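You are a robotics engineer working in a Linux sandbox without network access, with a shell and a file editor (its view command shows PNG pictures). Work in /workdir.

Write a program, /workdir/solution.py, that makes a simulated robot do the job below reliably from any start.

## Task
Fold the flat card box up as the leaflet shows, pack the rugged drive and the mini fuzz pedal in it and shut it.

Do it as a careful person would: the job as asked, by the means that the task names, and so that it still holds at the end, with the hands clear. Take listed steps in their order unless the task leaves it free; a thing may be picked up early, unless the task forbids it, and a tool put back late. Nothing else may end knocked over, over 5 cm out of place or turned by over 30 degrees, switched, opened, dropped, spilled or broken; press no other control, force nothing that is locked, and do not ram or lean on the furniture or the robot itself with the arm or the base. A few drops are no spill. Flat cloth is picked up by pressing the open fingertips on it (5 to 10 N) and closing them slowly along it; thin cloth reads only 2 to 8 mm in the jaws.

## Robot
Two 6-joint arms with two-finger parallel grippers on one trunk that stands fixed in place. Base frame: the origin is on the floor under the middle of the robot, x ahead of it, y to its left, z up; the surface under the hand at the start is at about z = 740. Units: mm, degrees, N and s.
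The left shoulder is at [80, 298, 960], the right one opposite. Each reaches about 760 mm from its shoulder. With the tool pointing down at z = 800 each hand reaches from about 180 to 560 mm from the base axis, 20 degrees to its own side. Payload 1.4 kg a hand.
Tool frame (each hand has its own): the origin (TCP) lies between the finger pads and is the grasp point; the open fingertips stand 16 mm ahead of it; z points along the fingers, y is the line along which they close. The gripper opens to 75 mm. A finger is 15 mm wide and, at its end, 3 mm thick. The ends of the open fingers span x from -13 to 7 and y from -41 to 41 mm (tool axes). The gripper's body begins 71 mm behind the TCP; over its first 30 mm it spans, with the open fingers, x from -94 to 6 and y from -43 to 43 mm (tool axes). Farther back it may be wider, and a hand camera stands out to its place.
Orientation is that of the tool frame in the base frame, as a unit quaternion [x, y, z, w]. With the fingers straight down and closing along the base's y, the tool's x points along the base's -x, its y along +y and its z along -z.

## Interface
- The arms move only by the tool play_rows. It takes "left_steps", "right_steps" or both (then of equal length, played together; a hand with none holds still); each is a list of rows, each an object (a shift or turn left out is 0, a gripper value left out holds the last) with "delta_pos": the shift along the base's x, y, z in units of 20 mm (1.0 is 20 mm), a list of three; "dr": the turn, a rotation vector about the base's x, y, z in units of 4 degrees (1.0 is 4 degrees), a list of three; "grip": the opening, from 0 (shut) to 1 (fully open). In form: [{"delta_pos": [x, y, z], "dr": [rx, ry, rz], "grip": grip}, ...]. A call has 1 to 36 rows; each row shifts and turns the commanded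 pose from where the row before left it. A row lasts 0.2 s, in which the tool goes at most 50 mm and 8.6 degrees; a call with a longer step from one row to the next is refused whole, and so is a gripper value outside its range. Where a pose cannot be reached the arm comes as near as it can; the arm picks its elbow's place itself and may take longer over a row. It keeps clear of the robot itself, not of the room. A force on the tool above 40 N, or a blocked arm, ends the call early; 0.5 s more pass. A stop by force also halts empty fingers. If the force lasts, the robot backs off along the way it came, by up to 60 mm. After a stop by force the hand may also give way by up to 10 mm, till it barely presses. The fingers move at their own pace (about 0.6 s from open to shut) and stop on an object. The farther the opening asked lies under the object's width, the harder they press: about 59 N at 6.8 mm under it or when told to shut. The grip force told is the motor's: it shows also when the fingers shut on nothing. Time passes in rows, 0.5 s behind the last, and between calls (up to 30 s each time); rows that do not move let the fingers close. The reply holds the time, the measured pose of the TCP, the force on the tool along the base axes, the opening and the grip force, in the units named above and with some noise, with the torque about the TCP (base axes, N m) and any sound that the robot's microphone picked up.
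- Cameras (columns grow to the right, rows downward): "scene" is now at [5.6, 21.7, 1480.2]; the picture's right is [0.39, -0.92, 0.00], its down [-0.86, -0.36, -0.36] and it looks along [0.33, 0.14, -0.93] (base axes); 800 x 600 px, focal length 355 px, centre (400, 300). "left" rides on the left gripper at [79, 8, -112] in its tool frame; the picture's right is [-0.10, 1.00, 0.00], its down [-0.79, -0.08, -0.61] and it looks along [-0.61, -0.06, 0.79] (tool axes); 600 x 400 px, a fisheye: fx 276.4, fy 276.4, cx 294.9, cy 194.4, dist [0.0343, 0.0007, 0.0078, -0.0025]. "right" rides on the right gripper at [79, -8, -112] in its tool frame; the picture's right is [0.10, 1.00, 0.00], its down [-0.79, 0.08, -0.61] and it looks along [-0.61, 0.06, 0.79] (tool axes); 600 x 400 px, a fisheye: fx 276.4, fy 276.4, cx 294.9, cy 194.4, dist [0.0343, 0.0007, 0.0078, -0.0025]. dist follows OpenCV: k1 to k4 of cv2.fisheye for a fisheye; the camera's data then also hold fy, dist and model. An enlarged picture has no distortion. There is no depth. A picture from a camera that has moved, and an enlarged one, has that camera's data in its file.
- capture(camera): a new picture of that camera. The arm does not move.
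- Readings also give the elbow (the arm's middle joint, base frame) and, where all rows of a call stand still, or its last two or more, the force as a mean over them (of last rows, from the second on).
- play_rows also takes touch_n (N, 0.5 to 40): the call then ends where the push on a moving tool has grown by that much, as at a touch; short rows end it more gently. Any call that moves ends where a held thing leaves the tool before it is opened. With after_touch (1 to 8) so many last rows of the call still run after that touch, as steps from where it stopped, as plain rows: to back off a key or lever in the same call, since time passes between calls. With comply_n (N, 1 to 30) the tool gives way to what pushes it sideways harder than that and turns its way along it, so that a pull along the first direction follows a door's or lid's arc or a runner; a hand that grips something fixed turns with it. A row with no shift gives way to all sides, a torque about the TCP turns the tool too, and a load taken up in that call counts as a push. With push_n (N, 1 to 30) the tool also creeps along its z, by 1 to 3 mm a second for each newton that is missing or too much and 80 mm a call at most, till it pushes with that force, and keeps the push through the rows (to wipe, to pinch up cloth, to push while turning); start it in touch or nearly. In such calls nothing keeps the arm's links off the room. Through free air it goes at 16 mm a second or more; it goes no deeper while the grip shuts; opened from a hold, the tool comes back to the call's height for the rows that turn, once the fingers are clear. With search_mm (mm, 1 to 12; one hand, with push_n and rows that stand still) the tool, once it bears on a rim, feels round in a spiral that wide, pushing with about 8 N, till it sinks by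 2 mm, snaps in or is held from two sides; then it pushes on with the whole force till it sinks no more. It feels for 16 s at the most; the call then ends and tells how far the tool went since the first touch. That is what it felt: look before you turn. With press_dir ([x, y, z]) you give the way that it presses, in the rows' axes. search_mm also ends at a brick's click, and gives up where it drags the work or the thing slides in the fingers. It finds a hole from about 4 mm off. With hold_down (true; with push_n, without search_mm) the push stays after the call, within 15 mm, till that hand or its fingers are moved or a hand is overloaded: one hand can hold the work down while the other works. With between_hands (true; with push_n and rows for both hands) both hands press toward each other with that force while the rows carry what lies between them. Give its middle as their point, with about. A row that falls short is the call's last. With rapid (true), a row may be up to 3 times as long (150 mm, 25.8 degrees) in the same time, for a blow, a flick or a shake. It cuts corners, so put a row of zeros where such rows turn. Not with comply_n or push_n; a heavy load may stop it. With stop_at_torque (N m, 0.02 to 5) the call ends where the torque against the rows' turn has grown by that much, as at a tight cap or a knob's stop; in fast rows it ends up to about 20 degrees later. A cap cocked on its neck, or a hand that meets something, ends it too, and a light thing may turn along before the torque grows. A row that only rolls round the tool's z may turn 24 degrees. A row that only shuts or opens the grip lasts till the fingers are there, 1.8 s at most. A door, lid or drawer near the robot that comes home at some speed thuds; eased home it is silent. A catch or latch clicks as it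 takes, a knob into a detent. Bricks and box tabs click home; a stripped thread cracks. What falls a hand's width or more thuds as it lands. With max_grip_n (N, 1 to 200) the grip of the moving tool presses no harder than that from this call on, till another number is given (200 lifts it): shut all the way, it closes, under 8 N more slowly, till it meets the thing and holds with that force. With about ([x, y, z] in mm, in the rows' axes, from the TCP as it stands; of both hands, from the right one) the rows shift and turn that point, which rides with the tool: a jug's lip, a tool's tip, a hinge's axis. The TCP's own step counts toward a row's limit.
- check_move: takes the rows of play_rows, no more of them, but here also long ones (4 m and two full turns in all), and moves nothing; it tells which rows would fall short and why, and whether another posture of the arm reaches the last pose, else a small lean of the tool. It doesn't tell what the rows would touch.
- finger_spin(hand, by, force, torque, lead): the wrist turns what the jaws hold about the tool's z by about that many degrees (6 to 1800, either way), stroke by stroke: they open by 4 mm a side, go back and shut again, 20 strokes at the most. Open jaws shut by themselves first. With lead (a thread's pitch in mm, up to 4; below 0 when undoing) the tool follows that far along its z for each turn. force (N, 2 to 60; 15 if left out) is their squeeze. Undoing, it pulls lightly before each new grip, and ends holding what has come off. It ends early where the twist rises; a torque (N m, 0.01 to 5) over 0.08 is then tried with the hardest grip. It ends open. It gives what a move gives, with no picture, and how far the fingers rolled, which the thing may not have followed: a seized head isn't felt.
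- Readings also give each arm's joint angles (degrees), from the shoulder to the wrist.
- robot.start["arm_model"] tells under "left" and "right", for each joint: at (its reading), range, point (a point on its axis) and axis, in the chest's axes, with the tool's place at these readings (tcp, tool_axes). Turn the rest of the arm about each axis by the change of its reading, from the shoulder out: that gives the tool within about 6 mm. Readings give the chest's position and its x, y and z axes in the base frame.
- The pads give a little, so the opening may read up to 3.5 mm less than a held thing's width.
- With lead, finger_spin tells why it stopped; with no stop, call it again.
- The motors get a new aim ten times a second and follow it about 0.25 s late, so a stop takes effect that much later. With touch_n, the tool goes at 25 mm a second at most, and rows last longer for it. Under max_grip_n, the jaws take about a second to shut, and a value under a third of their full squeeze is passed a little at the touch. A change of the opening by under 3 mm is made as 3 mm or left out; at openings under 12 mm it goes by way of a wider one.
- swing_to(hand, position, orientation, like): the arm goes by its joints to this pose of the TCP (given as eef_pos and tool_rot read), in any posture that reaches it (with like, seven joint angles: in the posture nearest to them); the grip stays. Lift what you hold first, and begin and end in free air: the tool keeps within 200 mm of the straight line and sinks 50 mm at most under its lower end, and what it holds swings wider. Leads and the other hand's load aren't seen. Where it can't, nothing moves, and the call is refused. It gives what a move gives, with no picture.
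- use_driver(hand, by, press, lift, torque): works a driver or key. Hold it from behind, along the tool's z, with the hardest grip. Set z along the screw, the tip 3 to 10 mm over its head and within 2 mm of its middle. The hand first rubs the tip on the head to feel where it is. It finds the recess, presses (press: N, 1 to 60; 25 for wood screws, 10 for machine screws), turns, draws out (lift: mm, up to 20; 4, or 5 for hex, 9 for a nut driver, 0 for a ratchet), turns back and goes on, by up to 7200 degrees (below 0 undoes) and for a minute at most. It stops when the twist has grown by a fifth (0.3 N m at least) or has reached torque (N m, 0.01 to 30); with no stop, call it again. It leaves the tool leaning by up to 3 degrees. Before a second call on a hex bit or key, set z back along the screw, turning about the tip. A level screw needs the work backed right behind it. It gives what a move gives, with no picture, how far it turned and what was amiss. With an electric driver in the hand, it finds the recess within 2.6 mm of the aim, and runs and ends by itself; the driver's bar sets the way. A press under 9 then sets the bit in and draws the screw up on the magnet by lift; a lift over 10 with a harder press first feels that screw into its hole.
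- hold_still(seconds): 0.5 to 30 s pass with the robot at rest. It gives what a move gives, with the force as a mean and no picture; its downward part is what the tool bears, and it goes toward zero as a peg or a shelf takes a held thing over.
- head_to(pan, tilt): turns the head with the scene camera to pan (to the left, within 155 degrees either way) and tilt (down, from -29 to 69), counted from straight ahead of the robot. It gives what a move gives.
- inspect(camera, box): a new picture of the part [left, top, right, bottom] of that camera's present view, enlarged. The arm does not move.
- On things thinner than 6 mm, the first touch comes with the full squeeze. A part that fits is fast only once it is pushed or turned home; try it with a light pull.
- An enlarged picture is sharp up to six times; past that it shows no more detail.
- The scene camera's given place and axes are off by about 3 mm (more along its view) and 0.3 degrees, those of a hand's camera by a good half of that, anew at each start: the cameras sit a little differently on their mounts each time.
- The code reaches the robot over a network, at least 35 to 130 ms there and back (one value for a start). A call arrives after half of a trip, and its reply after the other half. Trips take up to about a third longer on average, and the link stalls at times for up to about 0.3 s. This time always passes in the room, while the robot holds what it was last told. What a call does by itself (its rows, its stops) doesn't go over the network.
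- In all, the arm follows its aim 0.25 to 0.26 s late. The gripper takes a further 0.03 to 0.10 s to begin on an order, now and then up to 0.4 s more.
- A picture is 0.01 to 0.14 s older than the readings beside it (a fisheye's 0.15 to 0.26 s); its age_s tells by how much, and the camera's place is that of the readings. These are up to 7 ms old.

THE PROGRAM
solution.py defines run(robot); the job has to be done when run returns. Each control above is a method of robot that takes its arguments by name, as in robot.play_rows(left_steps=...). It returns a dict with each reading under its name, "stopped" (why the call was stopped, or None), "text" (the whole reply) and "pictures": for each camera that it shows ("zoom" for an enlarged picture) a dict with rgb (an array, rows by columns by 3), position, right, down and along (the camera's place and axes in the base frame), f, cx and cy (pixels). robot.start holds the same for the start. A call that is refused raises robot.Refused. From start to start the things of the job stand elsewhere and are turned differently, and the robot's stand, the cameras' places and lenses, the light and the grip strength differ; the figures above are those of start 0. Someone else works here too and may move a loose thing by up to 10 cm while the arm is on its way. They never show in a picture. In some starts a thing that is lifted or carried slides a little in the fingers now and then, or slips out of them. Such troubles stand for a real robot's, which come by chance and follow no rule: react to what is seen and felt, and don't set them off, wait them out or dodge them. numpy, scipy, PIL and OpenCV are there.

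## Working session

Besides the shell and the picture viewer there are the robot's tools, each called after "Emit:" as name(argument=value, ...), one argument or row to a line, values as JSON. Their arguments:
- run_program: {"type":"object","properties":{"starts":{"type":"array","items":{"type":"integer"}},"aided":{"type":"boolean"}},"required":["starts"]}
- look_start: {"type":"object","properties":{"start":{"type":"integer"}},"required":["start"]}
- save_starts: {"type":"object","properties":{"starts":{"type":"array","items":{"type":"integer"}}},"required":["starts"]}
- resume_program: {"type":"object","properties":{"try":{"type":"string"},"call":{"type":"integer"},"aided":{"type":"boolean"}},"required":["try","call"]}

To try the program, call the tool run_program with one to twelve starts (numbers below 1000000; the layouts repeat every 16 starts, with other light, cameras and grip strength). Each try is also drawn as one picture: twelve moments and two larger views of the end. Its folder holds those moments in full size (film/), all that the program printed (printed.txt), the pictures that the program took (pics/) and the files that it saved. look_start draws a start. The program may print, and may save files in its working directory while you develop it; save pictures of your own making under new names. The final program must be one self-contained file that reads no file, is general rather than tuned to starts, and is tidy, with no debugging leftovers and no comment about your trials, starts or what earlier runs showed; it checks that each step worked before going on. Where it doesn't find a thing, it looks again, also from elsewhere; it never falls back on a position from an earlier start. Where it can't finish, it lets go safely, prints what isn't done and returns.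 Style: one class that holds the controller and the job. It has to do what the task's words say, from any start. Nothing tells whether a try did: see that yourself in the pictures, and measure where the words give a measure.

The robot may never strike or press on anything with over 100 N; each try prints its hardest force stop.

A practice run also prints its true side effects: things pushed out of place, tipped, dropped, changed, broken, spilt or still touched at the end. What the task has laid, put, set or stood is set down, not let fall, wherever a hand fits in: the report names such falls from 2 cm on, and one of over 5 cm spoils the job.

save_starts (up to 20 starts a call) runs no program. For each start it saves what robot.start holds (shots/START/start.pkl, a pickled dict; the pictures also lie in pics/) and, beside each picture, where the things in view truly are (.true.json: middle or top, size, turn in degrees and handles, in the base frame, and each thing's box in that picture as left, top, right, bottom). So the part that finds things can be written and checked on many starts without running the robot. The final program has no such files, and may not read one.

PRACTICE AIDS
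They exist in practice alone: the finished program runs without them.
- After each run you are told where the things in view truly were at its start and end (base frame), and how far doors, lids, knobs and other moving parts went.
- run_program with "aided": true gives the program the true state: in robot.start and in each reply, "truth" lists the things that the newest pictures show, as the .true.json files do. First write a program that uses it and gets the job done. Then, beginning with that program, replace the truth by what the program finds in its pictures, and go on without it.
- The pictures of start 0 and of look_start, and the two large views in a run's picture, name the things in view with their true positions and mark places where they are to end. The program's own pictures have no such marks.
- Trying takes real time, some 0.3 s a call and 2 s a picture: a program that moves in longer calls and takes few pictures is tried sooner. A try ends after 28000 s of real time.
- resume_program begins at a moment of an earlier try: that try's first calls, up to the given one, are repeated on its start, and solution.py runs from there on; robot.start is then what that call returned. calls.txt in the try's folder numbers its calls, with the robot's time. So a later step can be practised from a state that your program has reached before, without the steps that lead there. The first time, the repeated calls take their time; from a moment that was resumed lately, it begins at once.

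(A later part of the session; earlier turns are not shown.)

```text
truly, parts that move: flat card box left front ear turns from 90 (shut) to 0 (open) degrees: -0 at the start, -73.3 to 152.1 on the way, 89.6 at the end; flat card box inner wall turns from 90 (shut) to 0 (open) degrees: -0 at the start, -0 to 110.5 on the way, 90.4 at the end; flat card box wall top turns from 90 (shut) to 0 (open) degrees: -0 at the start, -0 to 99 on the way, 88.6 at the end; flat card box front wall turns from 90 (shut) to 0 (open) degrees: -0 at the start, -0.2 to 90.9 on the way, 89.3 at the end; flat card box left side turns from 90 (shut) to 0 (open) degrees: 0 at the start, 0 to 159.1 on the way, 90.6 at the end; flat card box right front ear turns from 90 (shut) to 0 (open) degrees: -0 at the start, -72.8 to 158.7 on the way, 89.6 at the end; flat card box left back ear turns from 90 (shut) to 0 (open) degrees: 0 at the start, -73.2 to 164.7 on the way, 89.7 at the end; flat card box right side turns from 90 (shut) to 0 (open) degrees: 0 at the start, 0 to 159 on the way, 91.2 at the end
The box is folded, packed and shut.

start 1027: the program ran to its end; ended at 1096 s after 593 calls; force stops 0; side effects: none; picture: runs/141_start1027/film.png
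truly, at the start (base frame, mm): flat card box middle [489.0, 223.0, 741.0], turned -85.0 degrees; rugged drive middle [552.0, -7.0, 749.0], turned 88.0 degrees; flat card box inside top [490.0, 223.0, 743.0], turned -85.0 degrees; mini fuzz pedal middle [410.0, 9.0, 756.0], turned -86.0 degrees; cleaner bottle cap middle [341.0, -270.0, 748.0], turned 90.0 degrees; caddy middle [464.0, -450.0, 766.0], turned -90.0 degrees; cracked roller middle [425.0, -650.0, 747.0], turned -90.0 degrees; folded teal t-shirt middle [465.0, 607.0, 771.0], turned -89.0 degrees; duster middle [486.0, -194.0, 756.0], its own corners [[472.0, -78.0, 742.0], [413.0, -167.0, 741.0], [402.0, -287.0, 741.0], [553.0, -201.0, 741.0]], 29% lying open; flat card box left front ear middle [390.0, 328.0, 741.0], turned to -0.0 degrees (shut 90.0, open 0.0); folded teal t-shirt middle [473.0, 612.0, 750.0], turned -91.0 degrees; head cleaner bottle middle [595.0, -285.0, 780.0], turned -90.0 degrees; cover nut middle [510.0, -742.0, 844.0], turned -90.0 degrees; flat card box left side middle [480.0, 336.0, 741.0], turned to 0.0 degrees (shut 90.0, open 0.0); flat card box inner wall middle [352.0, 212.0, 741.0], turned to 0.0 degrees (shut 90.0, open 0.0); flat card box wall top middle [376.0, 214.0, 741.0], turned to -0.0 degrees (shut 90.0, open 0.0)
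truly, at the end (base frame, mm): flat card box middle [367.0, 98.0, 741.0], turned -87.0 degrees; rugged drive middle [371.0, 130.0, 752.0], turned 93.0 degrees; flat card box inside top [368.0, 98.0, 743.0], turned -87.0 degrees; cleaner bottle cap middle [341.0, -270.0, 748.0], turned 90.0 degrees; flat card box left side middle [362.0, 189.0, 763.0], turned to 91.2 degrees (shut 90.0, open 0.0); flat card box left lid wing middle [366.0, 183.0, 769.0], turned to 100.1 degrees (shut 90.0, open 0.0); flat card box left front ear middle [300.0, 158.0, 762.0], turned to 89.6 degrees (shut 90.0, open 0.0); flat card box wall top middle [303.0, 95.0, 785.0], turned to 85.0 degrees (shut 90.0, open 0.0); flat card box left back ear middle [426.0, 168.0, 762.0], turned to 90.6 degrees (shut 90.0, open 0.0); caddy middle [464.0, -450.0, 766.0], turned -90.0 degrees; flat card box lid flap middle [312.0, 95.0, 767.0], turned to 86.5 degrees (shut 90.0, open 0.0); flat card box front wall middle [300.0, 94.0, 763.0], turned to 89.3 degrees (shut 90.0, open 0.0); flat card box inner wall middle [307.0, 95.0, 764.0], turned to 94.0 degrees (shut 90.0, open 0.0); flat card box lid middle [374.0, 99.0, 784.0], turned to 93.0 degrees (shut 90.0, open 0.0); duster middle [486.0, -194.0, 756.0], its own corners [[472.0, -78.0, 742.0], [413.0, -167.0, 741.0], [402.0, -287.0, 741.0], [553.0, -201.0, 741.0]], 29% lying open; folded teal t-shirt middle [465.0, 607.0, 771.0], turned -89.0 degrees
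truly, parts that move: flat card box left front ear turns from 90 (shut) to 0 (open) degrees: -0 at the start, -70.3 to 158.1 on the way, 89.6 at the end; flat card box left side turns from 90 (shut) to 0 (open) degrees: 0 at the start, 0 to 158.2 on the way, 91.2 at the end; flat card box inner wall turns from 90 (shut) to 0 (open) degrees: 0 at the start, -0.8 to 110.5 on the way, 94 at the end; flat card box wall top turns from 90 (shut) to 0 (open) degrees: -0 at the start, -1 to 98.3 on the way, 85 at the end; flat card box front wall turns from 90 (shut) to 0 (open) degrees: -0 at the start, -0 to 91.3 on the way, 89.3 at the end; flat card box right front ear turns from 90 (shut) to 0 (open) degrees: -0 at the start, -71.5 to 152.5 on the way, 89.6 at the end; flat card box right side turns from 90 (shut) to 0 (open) degrees: 0 at the start, -0.1 to 158.6 on the way, 91.1 at the end; flat card box back wall turns from 90 (shut) to 0 (open) degrees: -0 at the start, -0 to 90.8 on the way, 87.2 at the end
The box is folded, packed and shut.

start 1028: the program ran to its end; ended at 1143 s after 619 calls; force stops 0; side effects: none; picture: runs/141_start1028/film.png
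truly, at the start (base frame, mm): flat card box middle [450.0, 192.0, 741.0], turned -122.0 degrees; rugged drive middle [566.0, -74.0, 749.0], turned 15.0 degrees; flat card box inside top [451.0, 191.0, 743.0], turned -122.0 degrees; mini fuzz pedal middle [439.0, -42.0, 756.0], turned 58.0 degrees; cleaner bottle cap middle [341.0, -320.0, 748.0], turned 90.0 degrees; caddy middle [464.0, -500.0, 766.0], turned -90.0 degrees; flat card box inner wall middle [333.0, 264.0, 741.0], turned to 0.0 degrees (shut 90.0, open 0.0); flat card box wall top middle [354.0, 251.0, 741.0], turned to 0.0 degrees (shut 90.0, open 0.0); flat card box front wall middle [375.0, 238.0, 741.0], turned to -0.0 degrees (shut 90.0, open 0.0); flat card box left front ear middle [432.0, 335.0, 741.0], turned to 0.0 degrees (shut 90.0, open 0.0); flat card box right front ear middle [314.0, 143.0, 741.0], turned to -0.0 degrees (shut 90.0, open 0.0); cracked roller middle [425.0, -700.0, 747.0], turned -90.0 degrees; head cleaner bottle middle [595.0, -335.0, 780.0], turned -90.0 degrees; duster middle [486.0, -244.0, 756.0], its own corners [[472.0, -128.0, 742.0], [413.0, -217.0, 741.0], [402.0, -337.0, 741.0], [554.0, -250.0, 741.0]], 29% lying open; flat card box left side middle [509.0, 288.0, 741.0], turned to 0.0 degrees (shut 90.0, open 0.0); flat card box right side middle [391.0, 95.0, 741.0], turned to 0.0 degrees (shut 90.0, open 0.0)
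truly, at the end (base frame, mm): flat card box middle [393.0, 75.0, 741.0], turned -87.0 degrees; rugged drive middle [396.0, 104.0, 752.0], turned 92.0 degrees; flat card box inside top [394.0, 75.0, 743.0], turned -87.0 degrees; cleaner bottle cap middle [341.0, -320.0, 748.0], turned 90.0 degrees; flat card box left side middle [388.0, 166.0, 763.0], turned to 91.5 degrees (shut 90.0, open 0.0); flat card box left lid wing middle [393.0, 160.0, 768.0], turned to 98.7 degrees (shut 90.0, open 0.0); folded teal t-shirt middle [464.0, 557.0, 771.0], turned -89.0 degrees; duster middle [486.0, -244.0, 755.0], its own corners [[472.0, -128.0, 742.0], [413.0, -217.0, 741.0], [402.0, -337.0, 741.0], [554.0, -250.0, 741.0]], 29% lying open; caddy middle [464.0, -500.0, 766.0], turned -90.0 degrees; folded teal t-shirt middle [473.0, 562.0, 750.0], turned -91.0 degrees; flat card box wall top middle [329.0, 72.0, 785.0], turned to 90.4 degrees (shut 90.0, open 0.0); flat card box left back ear middle [453.0, 145.0, 762.0], turned to 89.9 degrees (shut 90.0, open 0.0); flat card box front wall middle [326.0, 72.0, 763.0], turned to 89.3 degrees (shut 90.0, open 0.0); flat card box lid flap middle [337.0, 73.0, 766.0], turned to 86.0 degrees (shut 90.0, open 0.0); flat card box inner wall middle [333.0, 72.0, 763.0], turned to 88.6 degrees (shut 90.0, open 0.0); flat card box lid middle [400.0, 76.0, 784.0], turned to 93.5 degrees (shut 90.0, open 0.0)
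truly, parts that move: flat card box inner wall turns from 90 (shut) to 0 (open) degrees: 0 at the start, -0.9 to 111.2 on the way, 88.6 at the end; flat card box wall top turns from 90 (shut) to 0 (open) degrees: 0 at the start, -0.4 to 99.2 on the way, 90.4 at the end; flat card box front wall turns from 90 (shut) to 0 (open) degrees: -0 at the start, -0 to 91.3 on the way, 89.3 at the end; flat card box left front ear turns from 90 (shut) to 0 (open) degrees: 0 at the start, -74.1 to 156.1 on the way, 89.6 at the end; flat card box right front ear turns from 90 (shut) to 0 (open) degrees: -0 at the start, -72.3 to 149.7 on the way, 89.6 at the end; flat card box left side turns from 90 (shut) to 0 (open) degrees: 0 at the start, 0 to 159.4 on the way, 91.5 at the end; flat card box right side turns from 90 (shut) to 0 (open) degrees: 0 at the start, -0.1 to 158.8 on the way, 91 at the end; flat card box right back ear turns from 90 (shut) to 0 (open) degrees: 0 at the start, -72.3 to 168.1 on the way, 89.7 at the end
The box is folded, packed and shut.

start 1029: the program ran to its end; ended at 1200 s after 619 calls; force stops 0; side effects: none; picture: runs/141_start1029/film.png
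truly, at the start (base frame, mm): flat card box middle [464.0, 282.0, 741.0], turned -90.0 degrees; rugged drive middle [615.0, 0.0, 749.0], turned 123.0 degrees; flat card box inside top [466.0, 282.0, 743.0], turned -90.0 degrees; mini fuzz pedal middle [457.0, 43.0, 756.0], turned 91.0 degrees; flat card box inner wall middle [326.0, 282.0, 741.0], turned to 0.0 degrees (shut 90.0, open 0.0); flat card box wall top middle [351.0, 282.0, 741.0], turned to -0.0 degrees (shut 90.0, open 0.0); flat card box front wall middle [376.0, 282.0, 741.0], turned to -0.0 degrees (shut 90.0, open 0.0); cleaner bottle cap middle [341.0, -270.0, 748.0], turned 90.0 degrees; flat card box right front ear middle [374.0, 169.0, 741.0], turned to -0.0 degrees (shut 90.0, open 0.0); flat card box left front ear middle [373.0, 395.0, 741.0], turned to -0.0 degrees (shut 90.0, open 0.0); caddy middle [464.0, -450.0, 766.0], turned -90.0 degrees; flat card box right side middle [464.0, 169.0, 741.0], turned to 0.0 degrees (shut 90.0, open 0.0); flat card box left side middle [464.0, 396.0, 741.0], turned to 0.0 degrees (shut 90.0, open 0.0); duster middle [486.0, -194.0, 756.0], its own corners [[472.0, -78.0, 742.0], [413.0, -167.0, 741.0], [402.0, -287.0, 741.0], [553.0, -201.0, 741.0]], 29% lying open; flat card box back wall middle [552.0, 283.0, 741.0], turned to -0.0 degrees (shut 90.0, open 0.0); head cleaner bottle middle [595.0, -285.0, 780.0], turned -90.0 degrees
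truly, at the end (base frame, mm): flat card box middle [364.0, 95.0, 741.0], turned -87.0 degrees; rugged drive middle [369.0, 124.0, 752.0], turned 93.0 degrees; flat card box inside top [366.0, 95.0, 743.0], turned -87.0 degrees; cleaner bottle cap middle [341.0, -270.0, 748.0], turned 90.0 degrees; flat card box left side middle [359.0, 186.0, 763.0], turned to 90.7 degrees (shut 90.0, open 0.0); flat card box left lid wing middle [364.0, 180.0, 769.0], turned to 96.5 degrees (shut 90.0, open 0.0); flat card box wall top middle [301.0, 91.0, 784.0], turned to 93.2 degrees (shut 90.0, open 0.0); caddy middle [464.0, -450.0, 766.0], turned -90.0 degrees; flat card box lid flap middle [309.0, 92.0, 767.0], turned to 86.6 degrees (shut 90.0, open 0.0); flat card box front wall middle [297.0, 91.0, 763.0], turned to 89.3 degrees (shut 90.0, open 0.0); flat card box inner wall middle [305.0, 92.0, 763.0], turned to 85.8 degrees (shut 90.0, open 0.0); flat card box lid middle [371.0, 95.0, 785.0], turned to 92.8 degrees (shut 90.0, open 0.0); duster middle [486.0, -194.0, 756.0], its own corners [[472.0, -78.0, 742.0], [413.0, -167.0, 741.0], [402.0, -287.0, 741.0], [553.0, -201.0, 741.0]], 29% lying open; folded teal t-shirt middle [465.0, 607.0, 771.0], turned -89.0 degrees; cracked roller middle [425.0, -650.0, 747.0], turned -90.0 degrees; flat card box back wall middle [432.0, 98.0, 763.0], turned to 87.1 degrees (shut 90.0, open 0.0)
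truly, parts that move: flat card box inner wall turns from 90 (shut) to 0 (open) degrees: 0 at the start, -1 to 110.5 on the way, 85.8 at the end; flat card box wall top turns from 90 (shut) to 0 (open) degrees: -0 at the start, -1.3 to 98.8 on the way, 93.2 at the end; flat card box front wall turns from 90 (shut) to 0 (open) degrees: -0 at the start, -0 to 91 on the way, 89.3 at the end; flat card box right front ear turns from 90 (shut) to 0 (open) degrees: -0 at the start, -71.1 to 142.9 on the way, 89.5 at the end; flat card box left front ear turns from 90 (shut) to 0 (open) degrees: -0 at the start, -72.9 to 156.4 on the way, 89.6 at the end; flat card box right side turns from 90 (shut) to 0 (open) degrees: 0 at the start, -0.2 to 158.5 on the way, 90 at the end; flat card box left side turns from 90 (shut) to 0 (open) degrees: 0 at the start, 0 to 159 on the way, 90.7 at the end; flat card box back wall turns from 90 (shut) to 0 (open) degrees: -0 at the start, -0.2 to 90.8 on the way, 87.1 at the end
The box is folded, packed and shut.

start 1030: the program ran to its end; ended at 1145 s after 642 calls; force stops 1, the hardest at 40 N; side effects: none; picture: runs/141_start1030/film.png
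truly, at the start (base frame, mm): flat card box middle [386.0, 166.0, 741.0], turned -103.0 degrees; rugged drive middle [507.0, -55.0, 749.0], turned -103.0 degrees; flat card box inside top [388.0, 165.0, 743.0], turned -103.0 degrees; mini fuzz pedal middle [299.0, -76.0, 756.0], turned -38.0 degrees; caddy middle [364.0, -500.0, 766.0], turned -90.0 degrees; head cleaner bottle middle [495.0, -335.0, 780.0], turned -90.0 degrees; flat card box wall top middle [275.0, 191.0, 741.0], turned to 0.0 degrees (shut 90.0, open 0.0); flat card box front wall middle [300.0, 185.0, 741.0], turned to -0.0 degrees (shut 90.0, open 0.0); flat card box inner wall middle [252.0, 196.0, 741.0], turned to 0.0 degrees (shut 90.0, open 0.0); cleaner bottle cap middle [241.0, -320.0, 748.0], turned 90.0 degrees; flat card box right front ear middle [273.0, 75.0, 741.0], turned to -0.0 degrees (shut 90.0, open 0.0); flat card box left front ear middle [323.0, 296.0, 741.0], turned to -0.0 degrees (shut 90.0, open 0.0); duster middle [386.0, -244.0, 756.0], its own corners [[372.0, -128.0, 742.0], [313.0, -217.0, 741.0], [302.0, -337.0, 741.0], [453.0, -251.0, 741.0]], 29% lying open; flat card box right side middle [361.0, 55.0, 741.0], turned to 0.0 degrees (shut 90.0, open 0.0); cracked roller middle [325.0, -700.0, 747.0], turned -90.0 degrees; flat card box left side middle [411.0, 276.0, 741.0], turned to 0.0 degrees (shut 90.0, open 0.0)
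truly, at the end (base frame, mm): flat card box middle [370.0, 86.0, 741.0], turned -84.0 degrees; rugged drive middle [373.0, 117.0, 752.0], turned -84.0 degrees; flat card box inside top [372.0, 86.0, 743.0], turned -84.0 degrees; mini fuzz pedal middle [376.0, 50.0, 759.0], turned -84.0 degrees; cleaner bottle cap middle [241.0, -320.0, 748.0], turned 90.0 degrees; duster middle [386.0, -244.0, 756.0], its own corners [[372.0, -128.0, 742.0], [313.0, -217.0, 741.0], [302.0, -337.0, 741.0], [453.0, -251.0, 741.0]], 29% lying open; folded teal t-shirt middle [365.0, 557.0, 771.0], turned -89.0 degrees; caddy middle [364.0, -500.0, 766.0], turned -90.0 degrees; flat card box left side middle [360.0, 177.0, 763.0], turned to 90.1 degrees (shut 90.0, open 0.0); folded teal t-shirt middle [373.0, 562.0, 750.0], turned -91.0 degrees; flat card box left lid wing middle [366.0, 171.0, 765.0], turned to 95.6 degrees (shut 90.0, open 0.0); head cleaner bottle middle [495.0, -335.0, 780.0], turned -90.0 degrees; flat card box left back ear middle [426.0, 159.0, 763.0], turned to 89.4 degrees (shut 90.0, open 0.0); swab tube middle [500.0, -215.0, 780.0], turned -90.0 degrees; flat card box wall top middle [307.0, 79.0, 785.0], turned to 87.1 degrees (shut 90.0, open 0.0); flat card box front wall middle [304.0, 79.0, 763.0], turned to 89.3 degrees (shut 90.0, open 0.0)
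truly, parts that move: flat card box wall top turns from 90 (shut) to 0 (open) degrees: 0 at the start, 0 to 98.6 on the way, 87.1 at the end; flat card box front wall turns from 90 (shut) to 0 (open) degrees: -0 at the start, -0.2 to 90.8 on the way, 89.3 at the end; flat card box inner wall turns from 90 (shut) to 0 (open) degrees: 0 at the start, -0.8 to 111 on the way, 91.9 at the end; flat card box right front ear turns from 90 (shut) to 0 (open) degrees: -0 at the start, -70.1 to 154.3 on the way, 89.5 at the end; flat card box left front ear turns from 90 (shut) to 0 (open) degrees: -0 at the start, -70.7 to 155.9 on the way, 89.6 at the end; flat card box right side turns from 90 (shut) to 0 (open) degrees: 0 at the start, -0.1 to 158.2 on the way, 90.1 at the end; flat card box left side turns from 90 (shut) to 0 (open) degrees: 0 at the start, 0 to 158.3 on the way, 90.1 at the end; flat card box back wall turns from 90 (shut) to 0 (open) degrees: -0 at the start, -0.2 to 90.8 on the way, 87.3 at the end
The box is folded, packed and shut.

start 1031: the program ran to its end; ended at 1112 s after 580 calls; force stops 0; side effects: none; picture: runs/141_start1031/film.png
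truly, at the start (base frame, mm): flat card box middle [468.0, 97.0, 741.0], turned -71.0 degrees; rugged drive middle [626.0, -120.0, 749.0], turned -119.0 degrees; flat card box inside top [470.0, 98.0, 743.0], turned -71.0 degrees; mini fuzz pedal middle [380.0, -175.0, 756.0], turned 94.0 degrees; flat card box left front ear middle [345.0, 174.0, 741.0], turned to -0.0 degrees (shut 90.0, open 0.0); flat card box inner wall middle [338.0, 52.0, 741.0], turned to 0.0 degrees (shut 90.0, open 0.0); flat card box wall top middle [361.0, 60.0, 741.0], turned to -0.0 degrees (shut 90.0, open 0.0); flat card box front wall middle [385.0, 68.0, 741.0], turned to -0.0 degrees (shut 90.0, open 0.0); flat card box left side middle [431.0, 204.0, 741.0], turned to 0.0 degrees (shut 90.0, open 0.0); flat card box right front ear middle [420.0, -39.0, 741.0], turned to -0.0 degrees (shut 90.0, open 0.0); duster middle [486.0, -344.0, 756.0], its own corners [[472.0, -228.0, 742.0], [413.0, -317.0, 741.0], [402.0, -437.0, 741.0], [553.0, -351.0, 741.0]], 29% lying open; flat card box right side middle [505.0, -10.0, 741.0], turned to 0.0 degrees (shut 90.0, open 0.0); flat card box left back ear middle [513.0, 232.0, 741.0], turned to 0.0 degrees (shut 90.0, open 0.0); dust brush middle [600.0, -255.0, 776.0], turned -90.0 degrees; flat card box back wall middle [551.0, 126.0, 741.0], turned to -0.0 degrees (shut 90.0, open 0.0); cleaner bottle cap middle [341.0, -420.0, 748.0], turned 90.0 degrees
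truly, at the end (base frame, mm): flat card box middle [383.0, 71.0, 741.0], turned -87.0 degrees; rugged drive middle [391.0, 101.0, 752.0], turned -87.0 degrees; flat card box inside top [385.0, 71.0, 743.0], turned -87.0 degrees; cleaner bottle cap middle [341.0, -420.0, 748.0], turned 90.0 degrees; folded teal t-shirt middle [465.0, 457.0, 771.0], turned -89.0 degrees; flat card box left side middle [378.0, 162.0, 763.0], turned to 89.5 degrees (shut 90.0, open 0.0); flat card box left lid wing middle [383.0, 156.0, 769.0], turned to 95.8 degrees (shut 90.0, open 0.0); flat card box left front ear middle [316.0, 132.0, 763.0], turned to 89.5 degrees (shut 90.0, open 0.0); duster middle [486.0, -344.0, 756.0], its own corners [[472.0, -228.0, 742.0], [413.0, -317.0, 741.0], [402.0, -437.0, 741.0], [553.0, -351.0, 741.0]], 29% lying open; folded teal t-shirt middle [473.0, 462.0, 750.0], turned -91.0 degrees; flat card box wall top middle [320.0, 67.0, 785.0], turned to 88.6 degrees (shut 90.0, open 0.0); flat card box left back ear middle [443.0, 142.0, 763.0], turned to 89.6 degrees (shut 90.0, open 0.0); flat card box lid flap middle [328.0, 68.0, 768.0], turned to 86.7 degrees (shut 90.0, open 0.0); flat card box front wall middle [317.0, 67.0, 763.0], turned to 89.3 degrees (shut 90.0, open 0.0); flat card box lid middle [390.0, 71.0, 785.0], turned to 92.7 degrees (shut 90.0, open 0.0); head cleaner bottle middle [595.0, -435.0, 780.0], turned -90.0 degrees
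truly, parts that move: flat card box left front ear turns from 90 (shut) to 0 (open) degrees: -0 at the start, -44.6 to 156.4 on the way, 89.5 at the end; flat card box inner wall turns from 90 (shut) to 0 (open) degrees: 0 at the start, -0.9 to 110.4 on the way, 90.5 at the end; flat card box wall top turns from 90 (shut) to 0 (open) degrees: -0 at the start, -0.2 to 98.8 on the way, 88.6 at the end; flat card box front wall turns from 90 (shut) to 0 (open) degrees: -0 at the start, -0 to 91.3 on the way, 89.3 at the end; flat card box left side turns from 90 (shut) to 0 (open) degrees: 0 at the start, 0 to 150.6 on the way, 89.5 at the end; flat card box right front ear turns from 90 (shut) to 0 (open) degrees: -0 at the start, -71.2 to 154.5 on the way, 89.6 at the end; flat card box right side turns from 90 (shut) to 0 (open) degrees: 0 at the start, 0 to 158.5 on the way, 91.2 at the end; flat card box left back ear turns from 90 (shut) to 0 (open) degrees: 0 at the start, -44.6 to 161.3 on the way, 89.6 at the end
The box is folded, packed and shut.

start 1032: the program ran to its end; ended at 1176 s after 635 calls; force stops 0; side effects: none; picture: runs/141_start1032/film.png
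truly, at the start (base frame, mm): flat card box middle [286.0, 208.0, 741.0], turned -75.0 degrees; rugged drive middle [450.0, 6.0, 749.0], turned -69.0 degrees; flat card box inside top [288.0, 209.0, 743.0], turned -75.0 degrees; mini fuzz pedal middle [310.0, -26.0, 756.0], turned 112.0 degrees; flat card box back wall middle [371.0, 232.0, 741.0], turned to -0.0 degrees (shut 90.0, open 0.0); flat card box left side middle [256.0, 317.0, 741.0], turned to 0.0 degrees (shut 90.0, open 0.0); flat card box left back ear middle [341.0, 340.0, 741.0], turned to 0.0 degrees (shut 90.0, open 0.0); flat card box front wall middle [201.0, 185.0, 741.0], turned to -0.0 degrees (shut 90.0, open 0.0); flat card box left front ear middle [169.0, 293.0, 741.0], turned to -0.0 degrees (shut 90.0, open 0.0); flat card box lid middle [451.0, 254.0, 741.0], turned to -0.0 degrees (shut 90.0, open 0.0); flat card box wall top middle [177.0, 178.0, 741.0], turned to -0.0 degrees (shut 90.0, open 0.0); flat card box left lid wing middle [427.0, 354.0, 741.0], turned to 0.0 degrees (shut 90.0, open 0.0); flat card box right side middle [316.0, 99.0, 741.0], turned to 0.0 degrees (shut 90.0, open 0.0); flat card box right front ear middle [229.0, 75.0, 741.0], turned to 0.0 degrees (shut 90.0, open 0.0); flat card box right back ear middle [401.0, 123.0, 741.0], turned to 0.0 degrees (shut 90.0, open 0.0); flat card box inner wall middle [154.0, 171.0, 741.0], turned to -0.0 degrees (shut 90.0, open 0.0)
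truly, at the end (base frame, mm): flat card box middle [363.0, 100.0, 741.0], turned -85.0 degrees; rugged drive middle [367.0, 132.0, 752.0], turned -85.0 degrees; flat card box inside top [364.0, 100.0, 743.0], turned -85.0 degrees; mini fuzz pedal middle [370.0, 65.0, 759.0], turned 96.0 degrees; cleaner bottle cap middle [191.0, -270.0, 748.0], turned 90.0 degrees; caddy middle [314.0, -450.0, 766.0], turned -90.0 degrees; head cleaner bottle middle [445.0, -285.0, 780.0], turned -90.0 degrees; duster middle [336.0, -194.0, 756.0], its own corners [[322.0, -78.0, 742.0], [263.0, -167.0, 741.0], [252.0, -287.0, 741.0], [403.0, -201.0, 741.0]], 29% lying open; flat card box left side middle [354.0, 191.0, 763.0], turned to 90.2 degrees (shut 90.0, open 0.0); flat card box left lid wing middle [359.0, 186.0, 770.0], turned to 93.2 degrees (shut 90.0, open 0.0); folded teal t-shirt middle [315.0, 607.0, 771.0], turned -89.0 degrees; folded teal t-shirt middle [323.0, 612.0, 750.0], turned -91.0 degrees; flat card box left back ear middle [419.0, 173.0, 763.0], turned to 89.8 degrees (shut 90.0, open 0.0); flat card box wall top middle [299.0, 94.0, 785.0], turned to 89.4 degrees (shut 90.0, open 0.0); swab tube middle [450.0, -165.0, 780.0], turned -90.0 degrees; flat card box lid flap middle [307.0, 95.0, 770.0], turned to 87.4 degrees (shut 90.0, open 0.0)
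truly, parts that move: flat card box back wall turns from 90 (shut) to 0 (open) degrees: -0 at the start, -0.1 to 90.8 on the way, 87 at the end; flat card box left side turns from 90 (shut) to 0 (open) degrees: 0 at the start, 0 to 158.8 on the way, 90.2 at the end; flat card box left back ear turns from 90 (shut) to 0 (open) degrees: 0 at the start, -72.2 to 162.3 on the way, 89.8 at the end; flat card box front wall turns from 90 (shut) to 0 (open) degrees: -0 at the start, -0.3 to 90.9 on the way, 89.3 at the end; flat card box left front ear turns from 90 (shut) to 0 (open) degrees: -0 at the start, -72.3 to 156.4 on the way, 89.6 at the end; flat card box lid turns from 90 (shut) to 0 (open) degrees: -0 at the start, -0.3 to 92.5 on the way, 91.9 at the end; flat card box wall top turns from 90 (shut) to 0 (open) degrees: -0 at the start, -0 to 98.7 on the way, 89.4 at the end; flat card box left lid wing turns from 90 (shut) to 0 (open) degrees: 0 at the start, -2 to 172 on the way, 93.2 at the end
The box is folded, packed and shut.

start 1033: the program ran to its end; ended at 1202 s after 638 calls; force stops 0; side effects: none; picture: runs/141_start1033/film.png
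truly, at the start (base frame, mm): flat card box middle [394.0, 47.0, 741.0], turned -71.0 degrees; rugged drive middle [507.0, -165.0, 749.0], turned 179.0 degrees; flat card box inside top [396.0, 48.0, 743.0], turned -71.0 degrees; mini fuzz pedal middle [299.0, -156.0, 756.0], turned -137.0 degrees; caddy middle [364.0, -600.0, 766.0], turned -90.0 degrees; cleaner bottle cap middle [241.0, -420.0, 748.0], turned 90.0 degrees; folded teal t-shirt middle [365.0, 457.0, 771.0], turned -89.0 degrees; folded teal t-shirt middle [373.0, 462.0, 750.0], turned -91.0 degrees; head cleaner bottle middle [495.0, -435.0, 780.0], turned -90.0 degrees; duster middle [386.0, -344.0, 756.0], its own corners [[372.0, -228.0, 742.0], [313.0, -317.0, 741.0], [302.0, -437.0, 741.0], [453.0, -351.0, 741.0]], 29% lying open; cracked roller middle [325.0, -800.0, 747.0], turned -90.0 degrees; swab tube middle [500.0, -315.0, 780.0], turned -90.0 degrees; splicing tape roll middle [550.0, -370.0, 746.0], turned -90.0 degrees; cover nut middle [410.0, -892.0, 844.0], turned -90.0 degrees; dust brush middle [500.0, -255.0, 776.0], turned -90.0 degrees; flat card box left side middle [357.0, 154.0, 741.0], turned to 0.0 degrees (shut 90.0, open 0.0)
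truly, at the end (base frame, mm): flat card box middle [392.0, 80.0, 741.0], turned -86.0 degrees; rugged drive middle [393.0, 109.0, 752.0], turned -87.0 degrees; flat card box inside top [393.0, 80.0, 743.0], turned -86.0 degrees; cleaner bottle cap middle [241.0, -420.0, 748.0], turned 90.0 degrees; folded teal t-shirt middle [365.0, 457.0, 771.0], turned -89.0 degrees; duster middle [386.0, -344.0, 756.0], its own corners [[372.0, -228.0, 742.0], [313.0, -317.0, 741.0], [302.0, -437.0, 741.0], [453.0, -351.0, 741.0]], 29% lying open; folded teal t-shirt middle [373.0, 462.0, 750.0], turned -91.0 degrees; head cleaner bottle middle [495.0, -435.0, 780.0], turned -90.0 degrees; swab tube middle [500.0, -315.0, 780.0], turned -90.0 degrees; flat card box left side middle [386.0, 171.0, 763.0], turned to 90.6 degrees (shut 90.0, open 0.0); flat card box left front ear middle [324.0, 140.0, 763.0], turned to 89.6 degrees (shut 90.0, open 0.0); flat card box left lid wing middle [391.0, 165.0, 768.0], turned to 96.9 degrees (shut 90.0, open 0.0); dust brush middle [500.0, -255.0, 776.0], turned -90.0 degrees; caddy middle [364.0, -600.0, 766.0], turned -90.0 degrees; flat card box wall top middle [328.0, 76.0, 784.0], turned to 91.1 degrees (shut 90.0, open 0.0); flat card box left back ear middle [450.0, 150.0, 763.0], turned to 89.9 degrees (shut 90.0, open 0.0)
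truly, parts that move: flat card box left side turns from 90 (shut) to 0 (open) degrees: 0 at the start, 0 to 158.3 on the way, 90.6 at the end; flat card box left front ear turns from 90 (shut) to 0 (open) degrees: -0 at the start, -70.5 to 159.3 on the way, 89.6 at the end; flat card box left back ear turns from 90 (shut) to 0 (open) degrees: 0 at the start, -70.5 to 165.5 on the way, 89.9 at the end; flat card box back wall turns from 90 (shut) to 0 (open) degrees: -0 at the start, -0.3 to 90.8 on the way, 87.1 at the end; flat card box front wall turns from 90 (shut) to 0 (open) degrees: -0 at the start, -0.2 to 90.9 on the way, 89.3 at the end; flat card box left lid wing turns from 90 (shut) to 0 (open) degrees: 0 at the start, -1.1 to 172 on the way, 96.9 at the end; flat card box wall top turns from 90 (shut) to 0 (open) degrees: -0 at the start, -0 to 98.9 on the way, 91.1 at the end; flat card box lid turns from 90 (shut) to 0 (open) degrees: -0 at the start, -0.2 to 93.1 on the way, 93.1 at the end
The box is folded, packed and shut.

start 1034: the program ran to its end; ended at 1338 s after 752 calls; force stops 8, the hardest at 40 N; side effects: none; picture: runs/141_start1034/film.png
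truly, at the start (base frame, mm): flat card box middle [507.0, 239.0, 741.0], turned -146.0 degrees; rugged drive middle [594.0, -88.0, 749.0], turned -5.0 degrees; flat card box inside top [508.0, 238.0, 743.0], turned -146.0 degrees; mini fuzz pedal middle [470.0, -59.0, 756.0], turned -80.0 degrees; cleaner bottle cap middle [391.0, -320.0, 748.0], turned 90.0 degrees; caddy middle [514.0, -500.0, 766.0], turned -90.0 degrees; cracked roller middle [475.0, -700.0, 747.0], turned -90.0 degrees; duster middle [536.0, -244.0, 756.0], its own corners [[522.0, -128.0, 742.0], [463.0, -217.0, 741.0], [452.0, -337.0, 741.0], [604.0, -250.0, 741.0]], 29% lying open; flat card box inner wall middle [430.0, 353.0, 741.0], turned to 0.0 degrees (shut 90.0, open 0.0); head cleaner bottle middle [645.0, -335.0, 780.0], turned -90.0 degrees; flat card box wall top middle [444.0, 333.0, 741.0], turned to 0.0 degrees (shut 90.0, open 0.0); folded teal t-shirt middle [514.0, 557.0, 771.0], turned -89.0 degrees; flat card box right front ear middle [363.0, 251.0, 741.0], turned to -0.0 degrees (shut 90.0, open 0.0); flat card box front wall middle [458.0, 312.0, 741.0], turned to -0.0 degrees (shut 90.0, open 0.0); folded teal t-shirt middle [523.0, 562.0, 750.0], turned -91.0 degrees; cover nut middle [560.0, -792.0, 844.0], turned -90.0 degrees
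truly, at the end (base frame, mm): flat card box middle [398.0, 78.0, 741.0], turned -84.0 degrees; rugged drive middle [402.0, 111.0, 752.0], turned 96.0 degrees; flat card box inside top [400.0, 78.0, 743.0], turned -84.0 degrees; cleaner bottle cap middle [391.0, -320.0, 748.0], turned 90.0 degrees; flat card box left side middle [389.0, 168.0, 763.0], turned to 90.9 degrees (shut 90.0, open 0.0); flat card box left lid wing middle [393.0, 163.0, 769.0], turned to 96.5 degrees (shut 90.0, open 0.0); flat card box wall top middle [335.0, 71.0, 785.0], turned to 87.3 degrees (shut 90.0, open 0.0); flat card box lid flap middle [344.0, 72.0, 768.0], turned to 87.0 degrees (shut 90.0, open 0.0); flat card box front wall middle [332.0, 70.0, 763.0], turned to 89.3 degrees (shut 90.0, open 0.0); flat card box inner wall middle [339.0, 71.0, 764.0], turned to 91.7 degrees (shut 90.0, open 0.0); folded teal t-shirt middle [514.0, 557.0, 771.0], turned -89.0 degrees; duster middle [536.0, -244.0, 755.0], its own corners [[522.0, -128.0, 742.0], [463.0, -217.0, 741.0], [452.0, -337.0, 741.0], [604.0, -250.0, 741.0]], 29% lying open; flat card box lid middle [406.0, 78.0, 785.0], turned to 92.4 degrees (shut 90.0, open 0.0); folded teal t-shirt middle [523.0, 562.0, 750.0], turned -91.0 degrees; caddy middle [514.0, -500.0, 766.0], turned -90.0 degrees; flat card box back wall middle [466.0, 85.0, 763.0], turned to 87.1 degrees (shut 90.0, open 0.0)
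truly, parts that move: flat card box inner wall turns from 90 (shut) to 0 (open) degrees: 0 at the start, -0.9 to 110 on the way, 91.7 at the end; flat card box wall top turns from 90 (shut) to 0 (open) degrees: 0 at the start, -1.1 to 98.8 on the way, 87.3 at the end; flat card box right front ear turns from 90 (shut) to 0 (open) degrees: -0 at the start, -65.5 to 156.2 on the way, 89.5 at the end; flat card box front wall turns from 90 (shut) to 0 (open) degrees: -0 at the start, -3.5 to 91.4 on the way, 89.3 at the end; flat card box right side turns from 90 (shut) to 0 (open) degrees: 0 at the start, -0.1 to 157 on the way, 89.5 at the end; flat card box left front ear turns from 90 (shut) to 0 (open) degrees: -0 at the start, -55.8 to 157.8 on the way, 89.6 at the end; flat card box right back ear turns from 90 (shut) to 0 (open) degrees: 0 at the start, -65.4 to 164.8 on the way, 89.3 at the end; flat card box back wall turns from 90 (shut) to 0 (open) degrees: 0 at the start, -0.3 to 90.8 on the way, 87.1 at the end
packing the drive: stopped in row 3 (left hand): the force on the tool passed its limit at 40 N (the readings are from after the stop); the commanded pose is now the measured one
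packing the drive: stopped in row 3 (left hand): the force on the tool passed its limit at 40 N (the readings are from after the stop); the commanded pose is now the measured one
withdrawing the left hand: stopped in row 1 (left hand): the force on the tool passed its limit at 40 N (the readings are from after the stop); the commanded pose is now the measured one
packing the drive: stopped in row 1 (left hand): the force on the tool passed its limit at 40 N (the readings are from after the stop); the commanded pose is now the measured one
withdrawing the left hand: stopped in row 2 (left hand): the force on the tool passed its limit at 40 N (the readings are from after the stop); the commanded pose is now the measured one
The box is folded, packed and shut.

start 1035: the program ran to its end; ended at 1094 s after 599 calls; force stops 0; side effects: none; picture: runs/141_start1035/film.png
truly, at the start (base frame, mm): flat card box middle [370.0, 47.0, 741.0], turned -76.0 degrees; rugged drive middle [413.0, -160.0, 749.0], turned -11.0 degrees; flat card box inside top [371.0, 47.0, 743.0], turned -76.0 degrees; mini fuzz pedal middle [298.0, -165.0, 756.0], turned 147.0 degrees; flat card box left side middle [343.0, 157.0, 741.0], turned to 0.0 degrees (shut 90.0, open 0.0); flat card box front wall middle [284.0, 26.0, 741.0], turned to -0.0 degrees (shut 90.0, open 0.0); flat card box left front ear middle [255.0, 135.0, 741.0], turned to -0.0 degrees (shut 90.0, open 0.0); flat card box wall top middle [260.0, 20.0, 741.0], turned to -0.0 degrees (shut 90.0, open 0.0); flat card box inner wall middle [236.0, 14.0, 741.0], turned to 0.0 degrees (shut 90.0, open 0.0); flat card box back wall middle [455.0, 68.0, 741.0], turned to -0.0 degrees (shut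 90.0, open 0.0); flat card box left back ear middle [428.0, 177.0, 741.0], turned to 0.0 degrees (shut 90.0, open 0.0); flat card box right front ear middle [309.0, -84.0, 741.0], turned to -0.0 degrees (shut 90.0, open 0.0); flat card box right side middle [397.0, -63.0, 741.0], turned to 0.0 degrees (shut 90.0, open 0.0); flat card box right back ear middle [482.0, -42.0, 741.0], turned to 0.0 degrees (shut 90.0, open 0.0); flat card box lid middle [536.0, 88.0, 741.0], turned to -0.0 degrees (shut 90.0, open 0.0); flat card box left lid wing middle [514.0, 189.0, 741.0], turned to 0.0 degrees (shut 90.0, open 0.0)
truly, at the end (base frame, mm): flat card box middle [386.0, 75.0, 741.0], turned -86.0 degrees; rugged drive middle [391.0, 106.0, 752.0], turned -87.0 degrees; flat card box inside top [387.0, 75.0, 743.0], turned -86.0 degrees; cleaner bottle cap middle [241.0, -420.0, 748.0], turned 90.0 degrees; folded teal t-shirt middle [365.0, 457.0, 771.0], turned -89.0 degrees; duster middle [386.0, -344.0, 756.0], its own corners [[372.0, -228.0, 742.0], [313.0, -317.0, 741.0], [302.0, -437.0, 741.0], [453.0, -351.0, 741.0]], 29% lying open; folded teal t-shirt middle [373.0, 462.0, 750.0], turned -91.0 degrees; head cleaner bottle middle [495.0, -435.0, 780.0], turned -90.0 degrees; swab tube middle [500.0, -315.0, 780.0], turned -90.0 degrees; flat card box left side middle [379.0, 166.0, 763.0], turned to 89.9 degrees (shut 90.0, open 0.0); flat card box left lid wing middle [384.0, 159.0, 768.0], turned to 99.1 degrees (shut 90.0, open 0.0); flat card box left front ear middle [318.0, 135.0, 763.0], turned to 89.5 degrees (shut 90.0, open 0.0); dust brush middle [500.0, -255.0, 776.0], turned -90.0 degrees; caddy middle [364.0, -600.0, 766.0], turned -90.0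 degrees; flat card box wall top middle [322.0, 70.0, 784.0], turned to 91.7 degrees (shut 90.0, open 0.0); flat card box left back ear middle [444.0, 146.0, 763.0], turned to 89.9 degrees (shut 90.0, open 0.0)
truly, parts that move: flat card box left side turns from 90 (shut) to 0 (open) degrees: 0 at the start, 0 to 158.9 on the way, 89.9 at the end; flat card box front wall turns from 90 (shut) to 0 (open) degrees: -0 at the start, -0.3 to 90.9 on the way, 89.3 at the end; flat card box left front ear turns from 90 (shut) to 0 (open) degrees: -0 at the start, -72.8 to 151 on the way, 89.5 at the end; flat card box wall top turns from 90 (shut) to 0 (open) degrees: -0 at the start, -0 to 98.3 on the way, 91.7 at the end; flat card box inner wall turns from 90 (shut) to 0 (open) degrees: 0 at the start, -0.6 to 109.5 on the way, 87.3 at the end; flat card box back wall turns from 90 (shut) to 0 (open) degrees: -0 at the start, -0.5 to 90.8 on the way, 87.2 at the end; flat card box left back ear turns from 90 (shut) to 0 (open) degrees: 0 at the start, -72.7 to 164.4 on the way, 89.9 at the end; flat card box right front ear turns from 90 (shut) to 0 (open) degrees: -0 at the start, -70.4 to 157 on the way, 89.5 at the end
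The box is folded, packed and shut.
```

```bash
cd /workdir && python3 - <<'E'
import glob,json,cv2,numpy as np
rows=[]
for r in sorted(glob.glob('runs/141_*')):
    z=sorted(glob.glob(r+'/pics/*_zoom.png'))
    t=[cv2.resize(cv2.imread(f),(200,150),interpolation=cv2.INTER_AREA) for f in (z[-3],z[-1])]
    cv2.putText(t[0],r[-4:],(2,14),0,.5,(255,255,255),1); rows.append(np.hstack(t))
cv2.imwrite('pics/ends141.png',np.vstack([np.hstack(rows[i:i+3]) for i in range(0,12,3)]))
E
awk '$1>590 && $1<700 && $4!="play_rows"' runs/141_start1034/calls.txt | cut -c1-40 | tr '\n' '|'; echo; ls runs/141_start1034/pics/*.png | tail -32 | xargs -n1 basename | tr '\n' ' '; ls runs/141_start1034 runs/141_start1034/film | tr '\n' ' '
```

```text
595 1043.4 s hold_still|609 1072.6 s inspect|623 1102.5 s hold_still|632 1122.2 s inspect|633 1122.5 s capture|634 1123.0 s inspect|636 1128.9 s hold_still|637 1128.9 s capture|644 1141.5 s inspect|645 1141.8 s capture|646 1142.4 s inspect|648 1148.2 s hold_still|649 1148.3 s capture|656 1158.7 s inspect|657 1159.0 s capture|658 1159.7 s inspect|660 1165.5 s hold_still|661 1165.6 s capture|668 1175.3 s inspect|669 1175.6 s capture|670 1176.2 s inspect|672 1182.0 s hold_still|673 1182.1 s capture|677 1189.0 s inspect|678 1189.3 s capture|679 1189.9 s inspect|681 1195.8 s hold_still|682 1195.8 s capture|698 1224.6 s inspect|699 1224.9 s capture|
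655_zoom.png 679_zoom.png 680_scene.png 681_zoom.png 684_left.png 691_zoom.png 692_scene.png 693_zoom.png 696_left.png 703_zoom.png 704_scene.png 705_zoom.png 708_left.png 715_zoom.png 716_scene.png 717_zoom.png 720_left.png 724_zoom.png 725_scene.png 726_zoom.png 729_left.png 745_zoom.png 746_scene.png 747_zoom.png 748_scene.png 749_zoom.png 752_right.png 768_zoom.png 769_scene.png 770_zoom.png 796_zoom.png 799_right.png runs/141_start1034: calls.txt film film.png pics printed.txt solution.py  runs/141_start1034/film: 00_0s.png 01_136s.png 02_254s.png 03_422s.png 04_501s.png 05_604s.png 06_727s.png 07_906s.png 08_1021s.png 09_1159s.png 10_1225s.png 11_1338s.png 
```

View /workdir/pics/ends141.png

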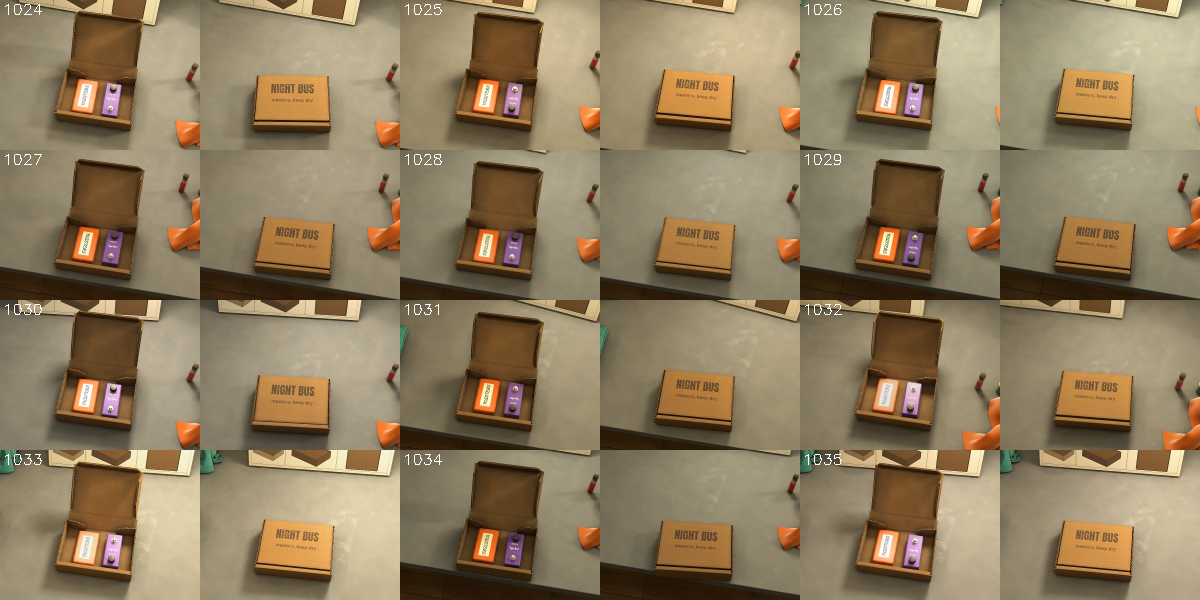

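```bash
cd /workdir && cmp solution.py dev/final_141.py && echo same && ls runs/141_start1034 && grep -n -i -E "force|drive|attempt|again" runs/141_start1034/printed.txt | head -40 && sed -n 620,730p runs/141_start1034/calls.txt | cut -c1-260
```

```text
same
calls.txt
film
film.png
pics
printed.txt
solution.py
1:packing the drive: stopped in row 3 (left hand): the force on the tool passed its limit at 40 N (the readings are from after the stop); the commanded pose is now the measured one
2:packing the drive: stopped in row 3 (left hand): the force on the tool passed its limit at 40 N (the readings are from after the stop); the commanded pose is now the measured one
3:withdrawing the left hand: stopped in row 1 (left hand): the force on the tool passed its limit at 40 N (the readings are from after the stop); the commanded pose is now the measured one
4:packing the drive: stopped in row 1 (left hand): the force on the tool passed its limit at 40 N (the readings are from after the stop); the commanded pose is now the measured one
5:withdrawing the left hand: stopped in row 2 (left hand): the force on the tool passed its limit at 40 N (the readings are from after the stop); the commanded pose is now the measured one
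620 1092.6 s play_rows
621 1094.3 s play_rows
622 1097.9 s play_rows
623 1102.5 s hold_still
624 1107.2 s play_rows
625 1108.8 s play_rows
626 1110.3 s play_rows
627 1112.3 s play_rows
628 1115.8 s play_rows
629 1117.2 s play_rows
630 1118.2 s play_rows
631 1122.1 s play_rows
632 1122.2 s inspect
633 1122.5 s capture
634 1123.0 s inspect
635 1127.8 s play_rows
636 1128.9 s hold_still
637 1128.9 s capture
638 1130.9 s play_rows
639 1132.5 s play_rows
640 1135.1 s play_rows
641 1137.0 s play_rows
642 1138.5 s play_rows
643 1141.5 s play_rows
644 1141.5 s inspect
645 1141.8 s capture
646 1142.4 s inspect
647 1147.2 s play_rows
648 1148.2 s hold_still
649 1148.3 s capture
650 1150.1 s play_rows
651 1151.7 s play_rows
652 1153.9 s play_rows
653 1154.6 s play_rows
654 1155.9 s play_rows
655 1158.7 s play_rows
656 1158.7 s inspect
657 1159.0 s capture
658 1159.7 s inspect
659 1164.5 s play_rows
660 1165.5 s hold_still
661 1165.6 s capture
662 1167.6 s play_rows
663 1168.3 s play_rows
664 1170.3 s play_rows
665 1171.1 s play_rows
666 1172.5 s play_rows
667 1175.2 s play_rows
668 1175.3 s inspect
669 1175.6 s capture
670 1176.2 s inspect
671 1181.0 s play_rows
672 1182.0 s hold_still
673 1182.1 s capture
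674 1184.4 s play_rows
675 1185.8 s play_rows
676 1188.9 s play_rows
677 1189.0 s inspect
678 1189.3 s capture
679 1189.9 s inspect
680 1194.7 s play_rows
681 1195.8 s hold_still
682 1195.8 s capture
683 1197.6 s play_rows
684 1199.2 s play_rows
685 1201.2 s play_rows
686 1207.1 s play_rows
687 1208.2 s play_rows
688 1209.3 s play_rows
689 1211.1 s play_rows
690 1212.2 s play_rows
691 1213.4 s play_rows
692 1214.5 s play_rows
693 1217.3 s play_rows
694 1218.9 s play_rows
695 1221.0 s play_rows
696 1222.4 s play_rows
697 1224.5 s play_rows
698 1224.6 s inspect
699 1224.9 s capture
700 1225.5 s inspect
701 1226.2 s capture
702 1226.7 s inspect
703 1230.1 s play_rows
704 1231.2 s hold_still
705 1231.2 s capture
706 1233.2 s play_rows
707 1234.7 s play_rows
708 1236.7 s play_rows
709 1241.0 s play_rows
710 1241.9 s play_rows
711 1243.0 s play_rows
712 1245.0 s play_rows
713 1246.2 s play_rows
714 1247.3 s play_rows
715 1248.5 s play_rows
716 1251.4 s play_rows
717 1253.0 s play_rows
718 1254.9 s play_rows
719 1256.3 s play_rows
720 1259.3 s play_rows
721 1259.3 s inspect
722 1259.6 s capture
723 1260.2 s inspect
724 1266.0 s play_rows
725 1267.7 s play_rows
726 1268.9 s play_rows
727 1270.0 s play_rows
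728 1272.0 s play_rows
729 1276.2 s play_rows
730 1278.1 s play_rows
```

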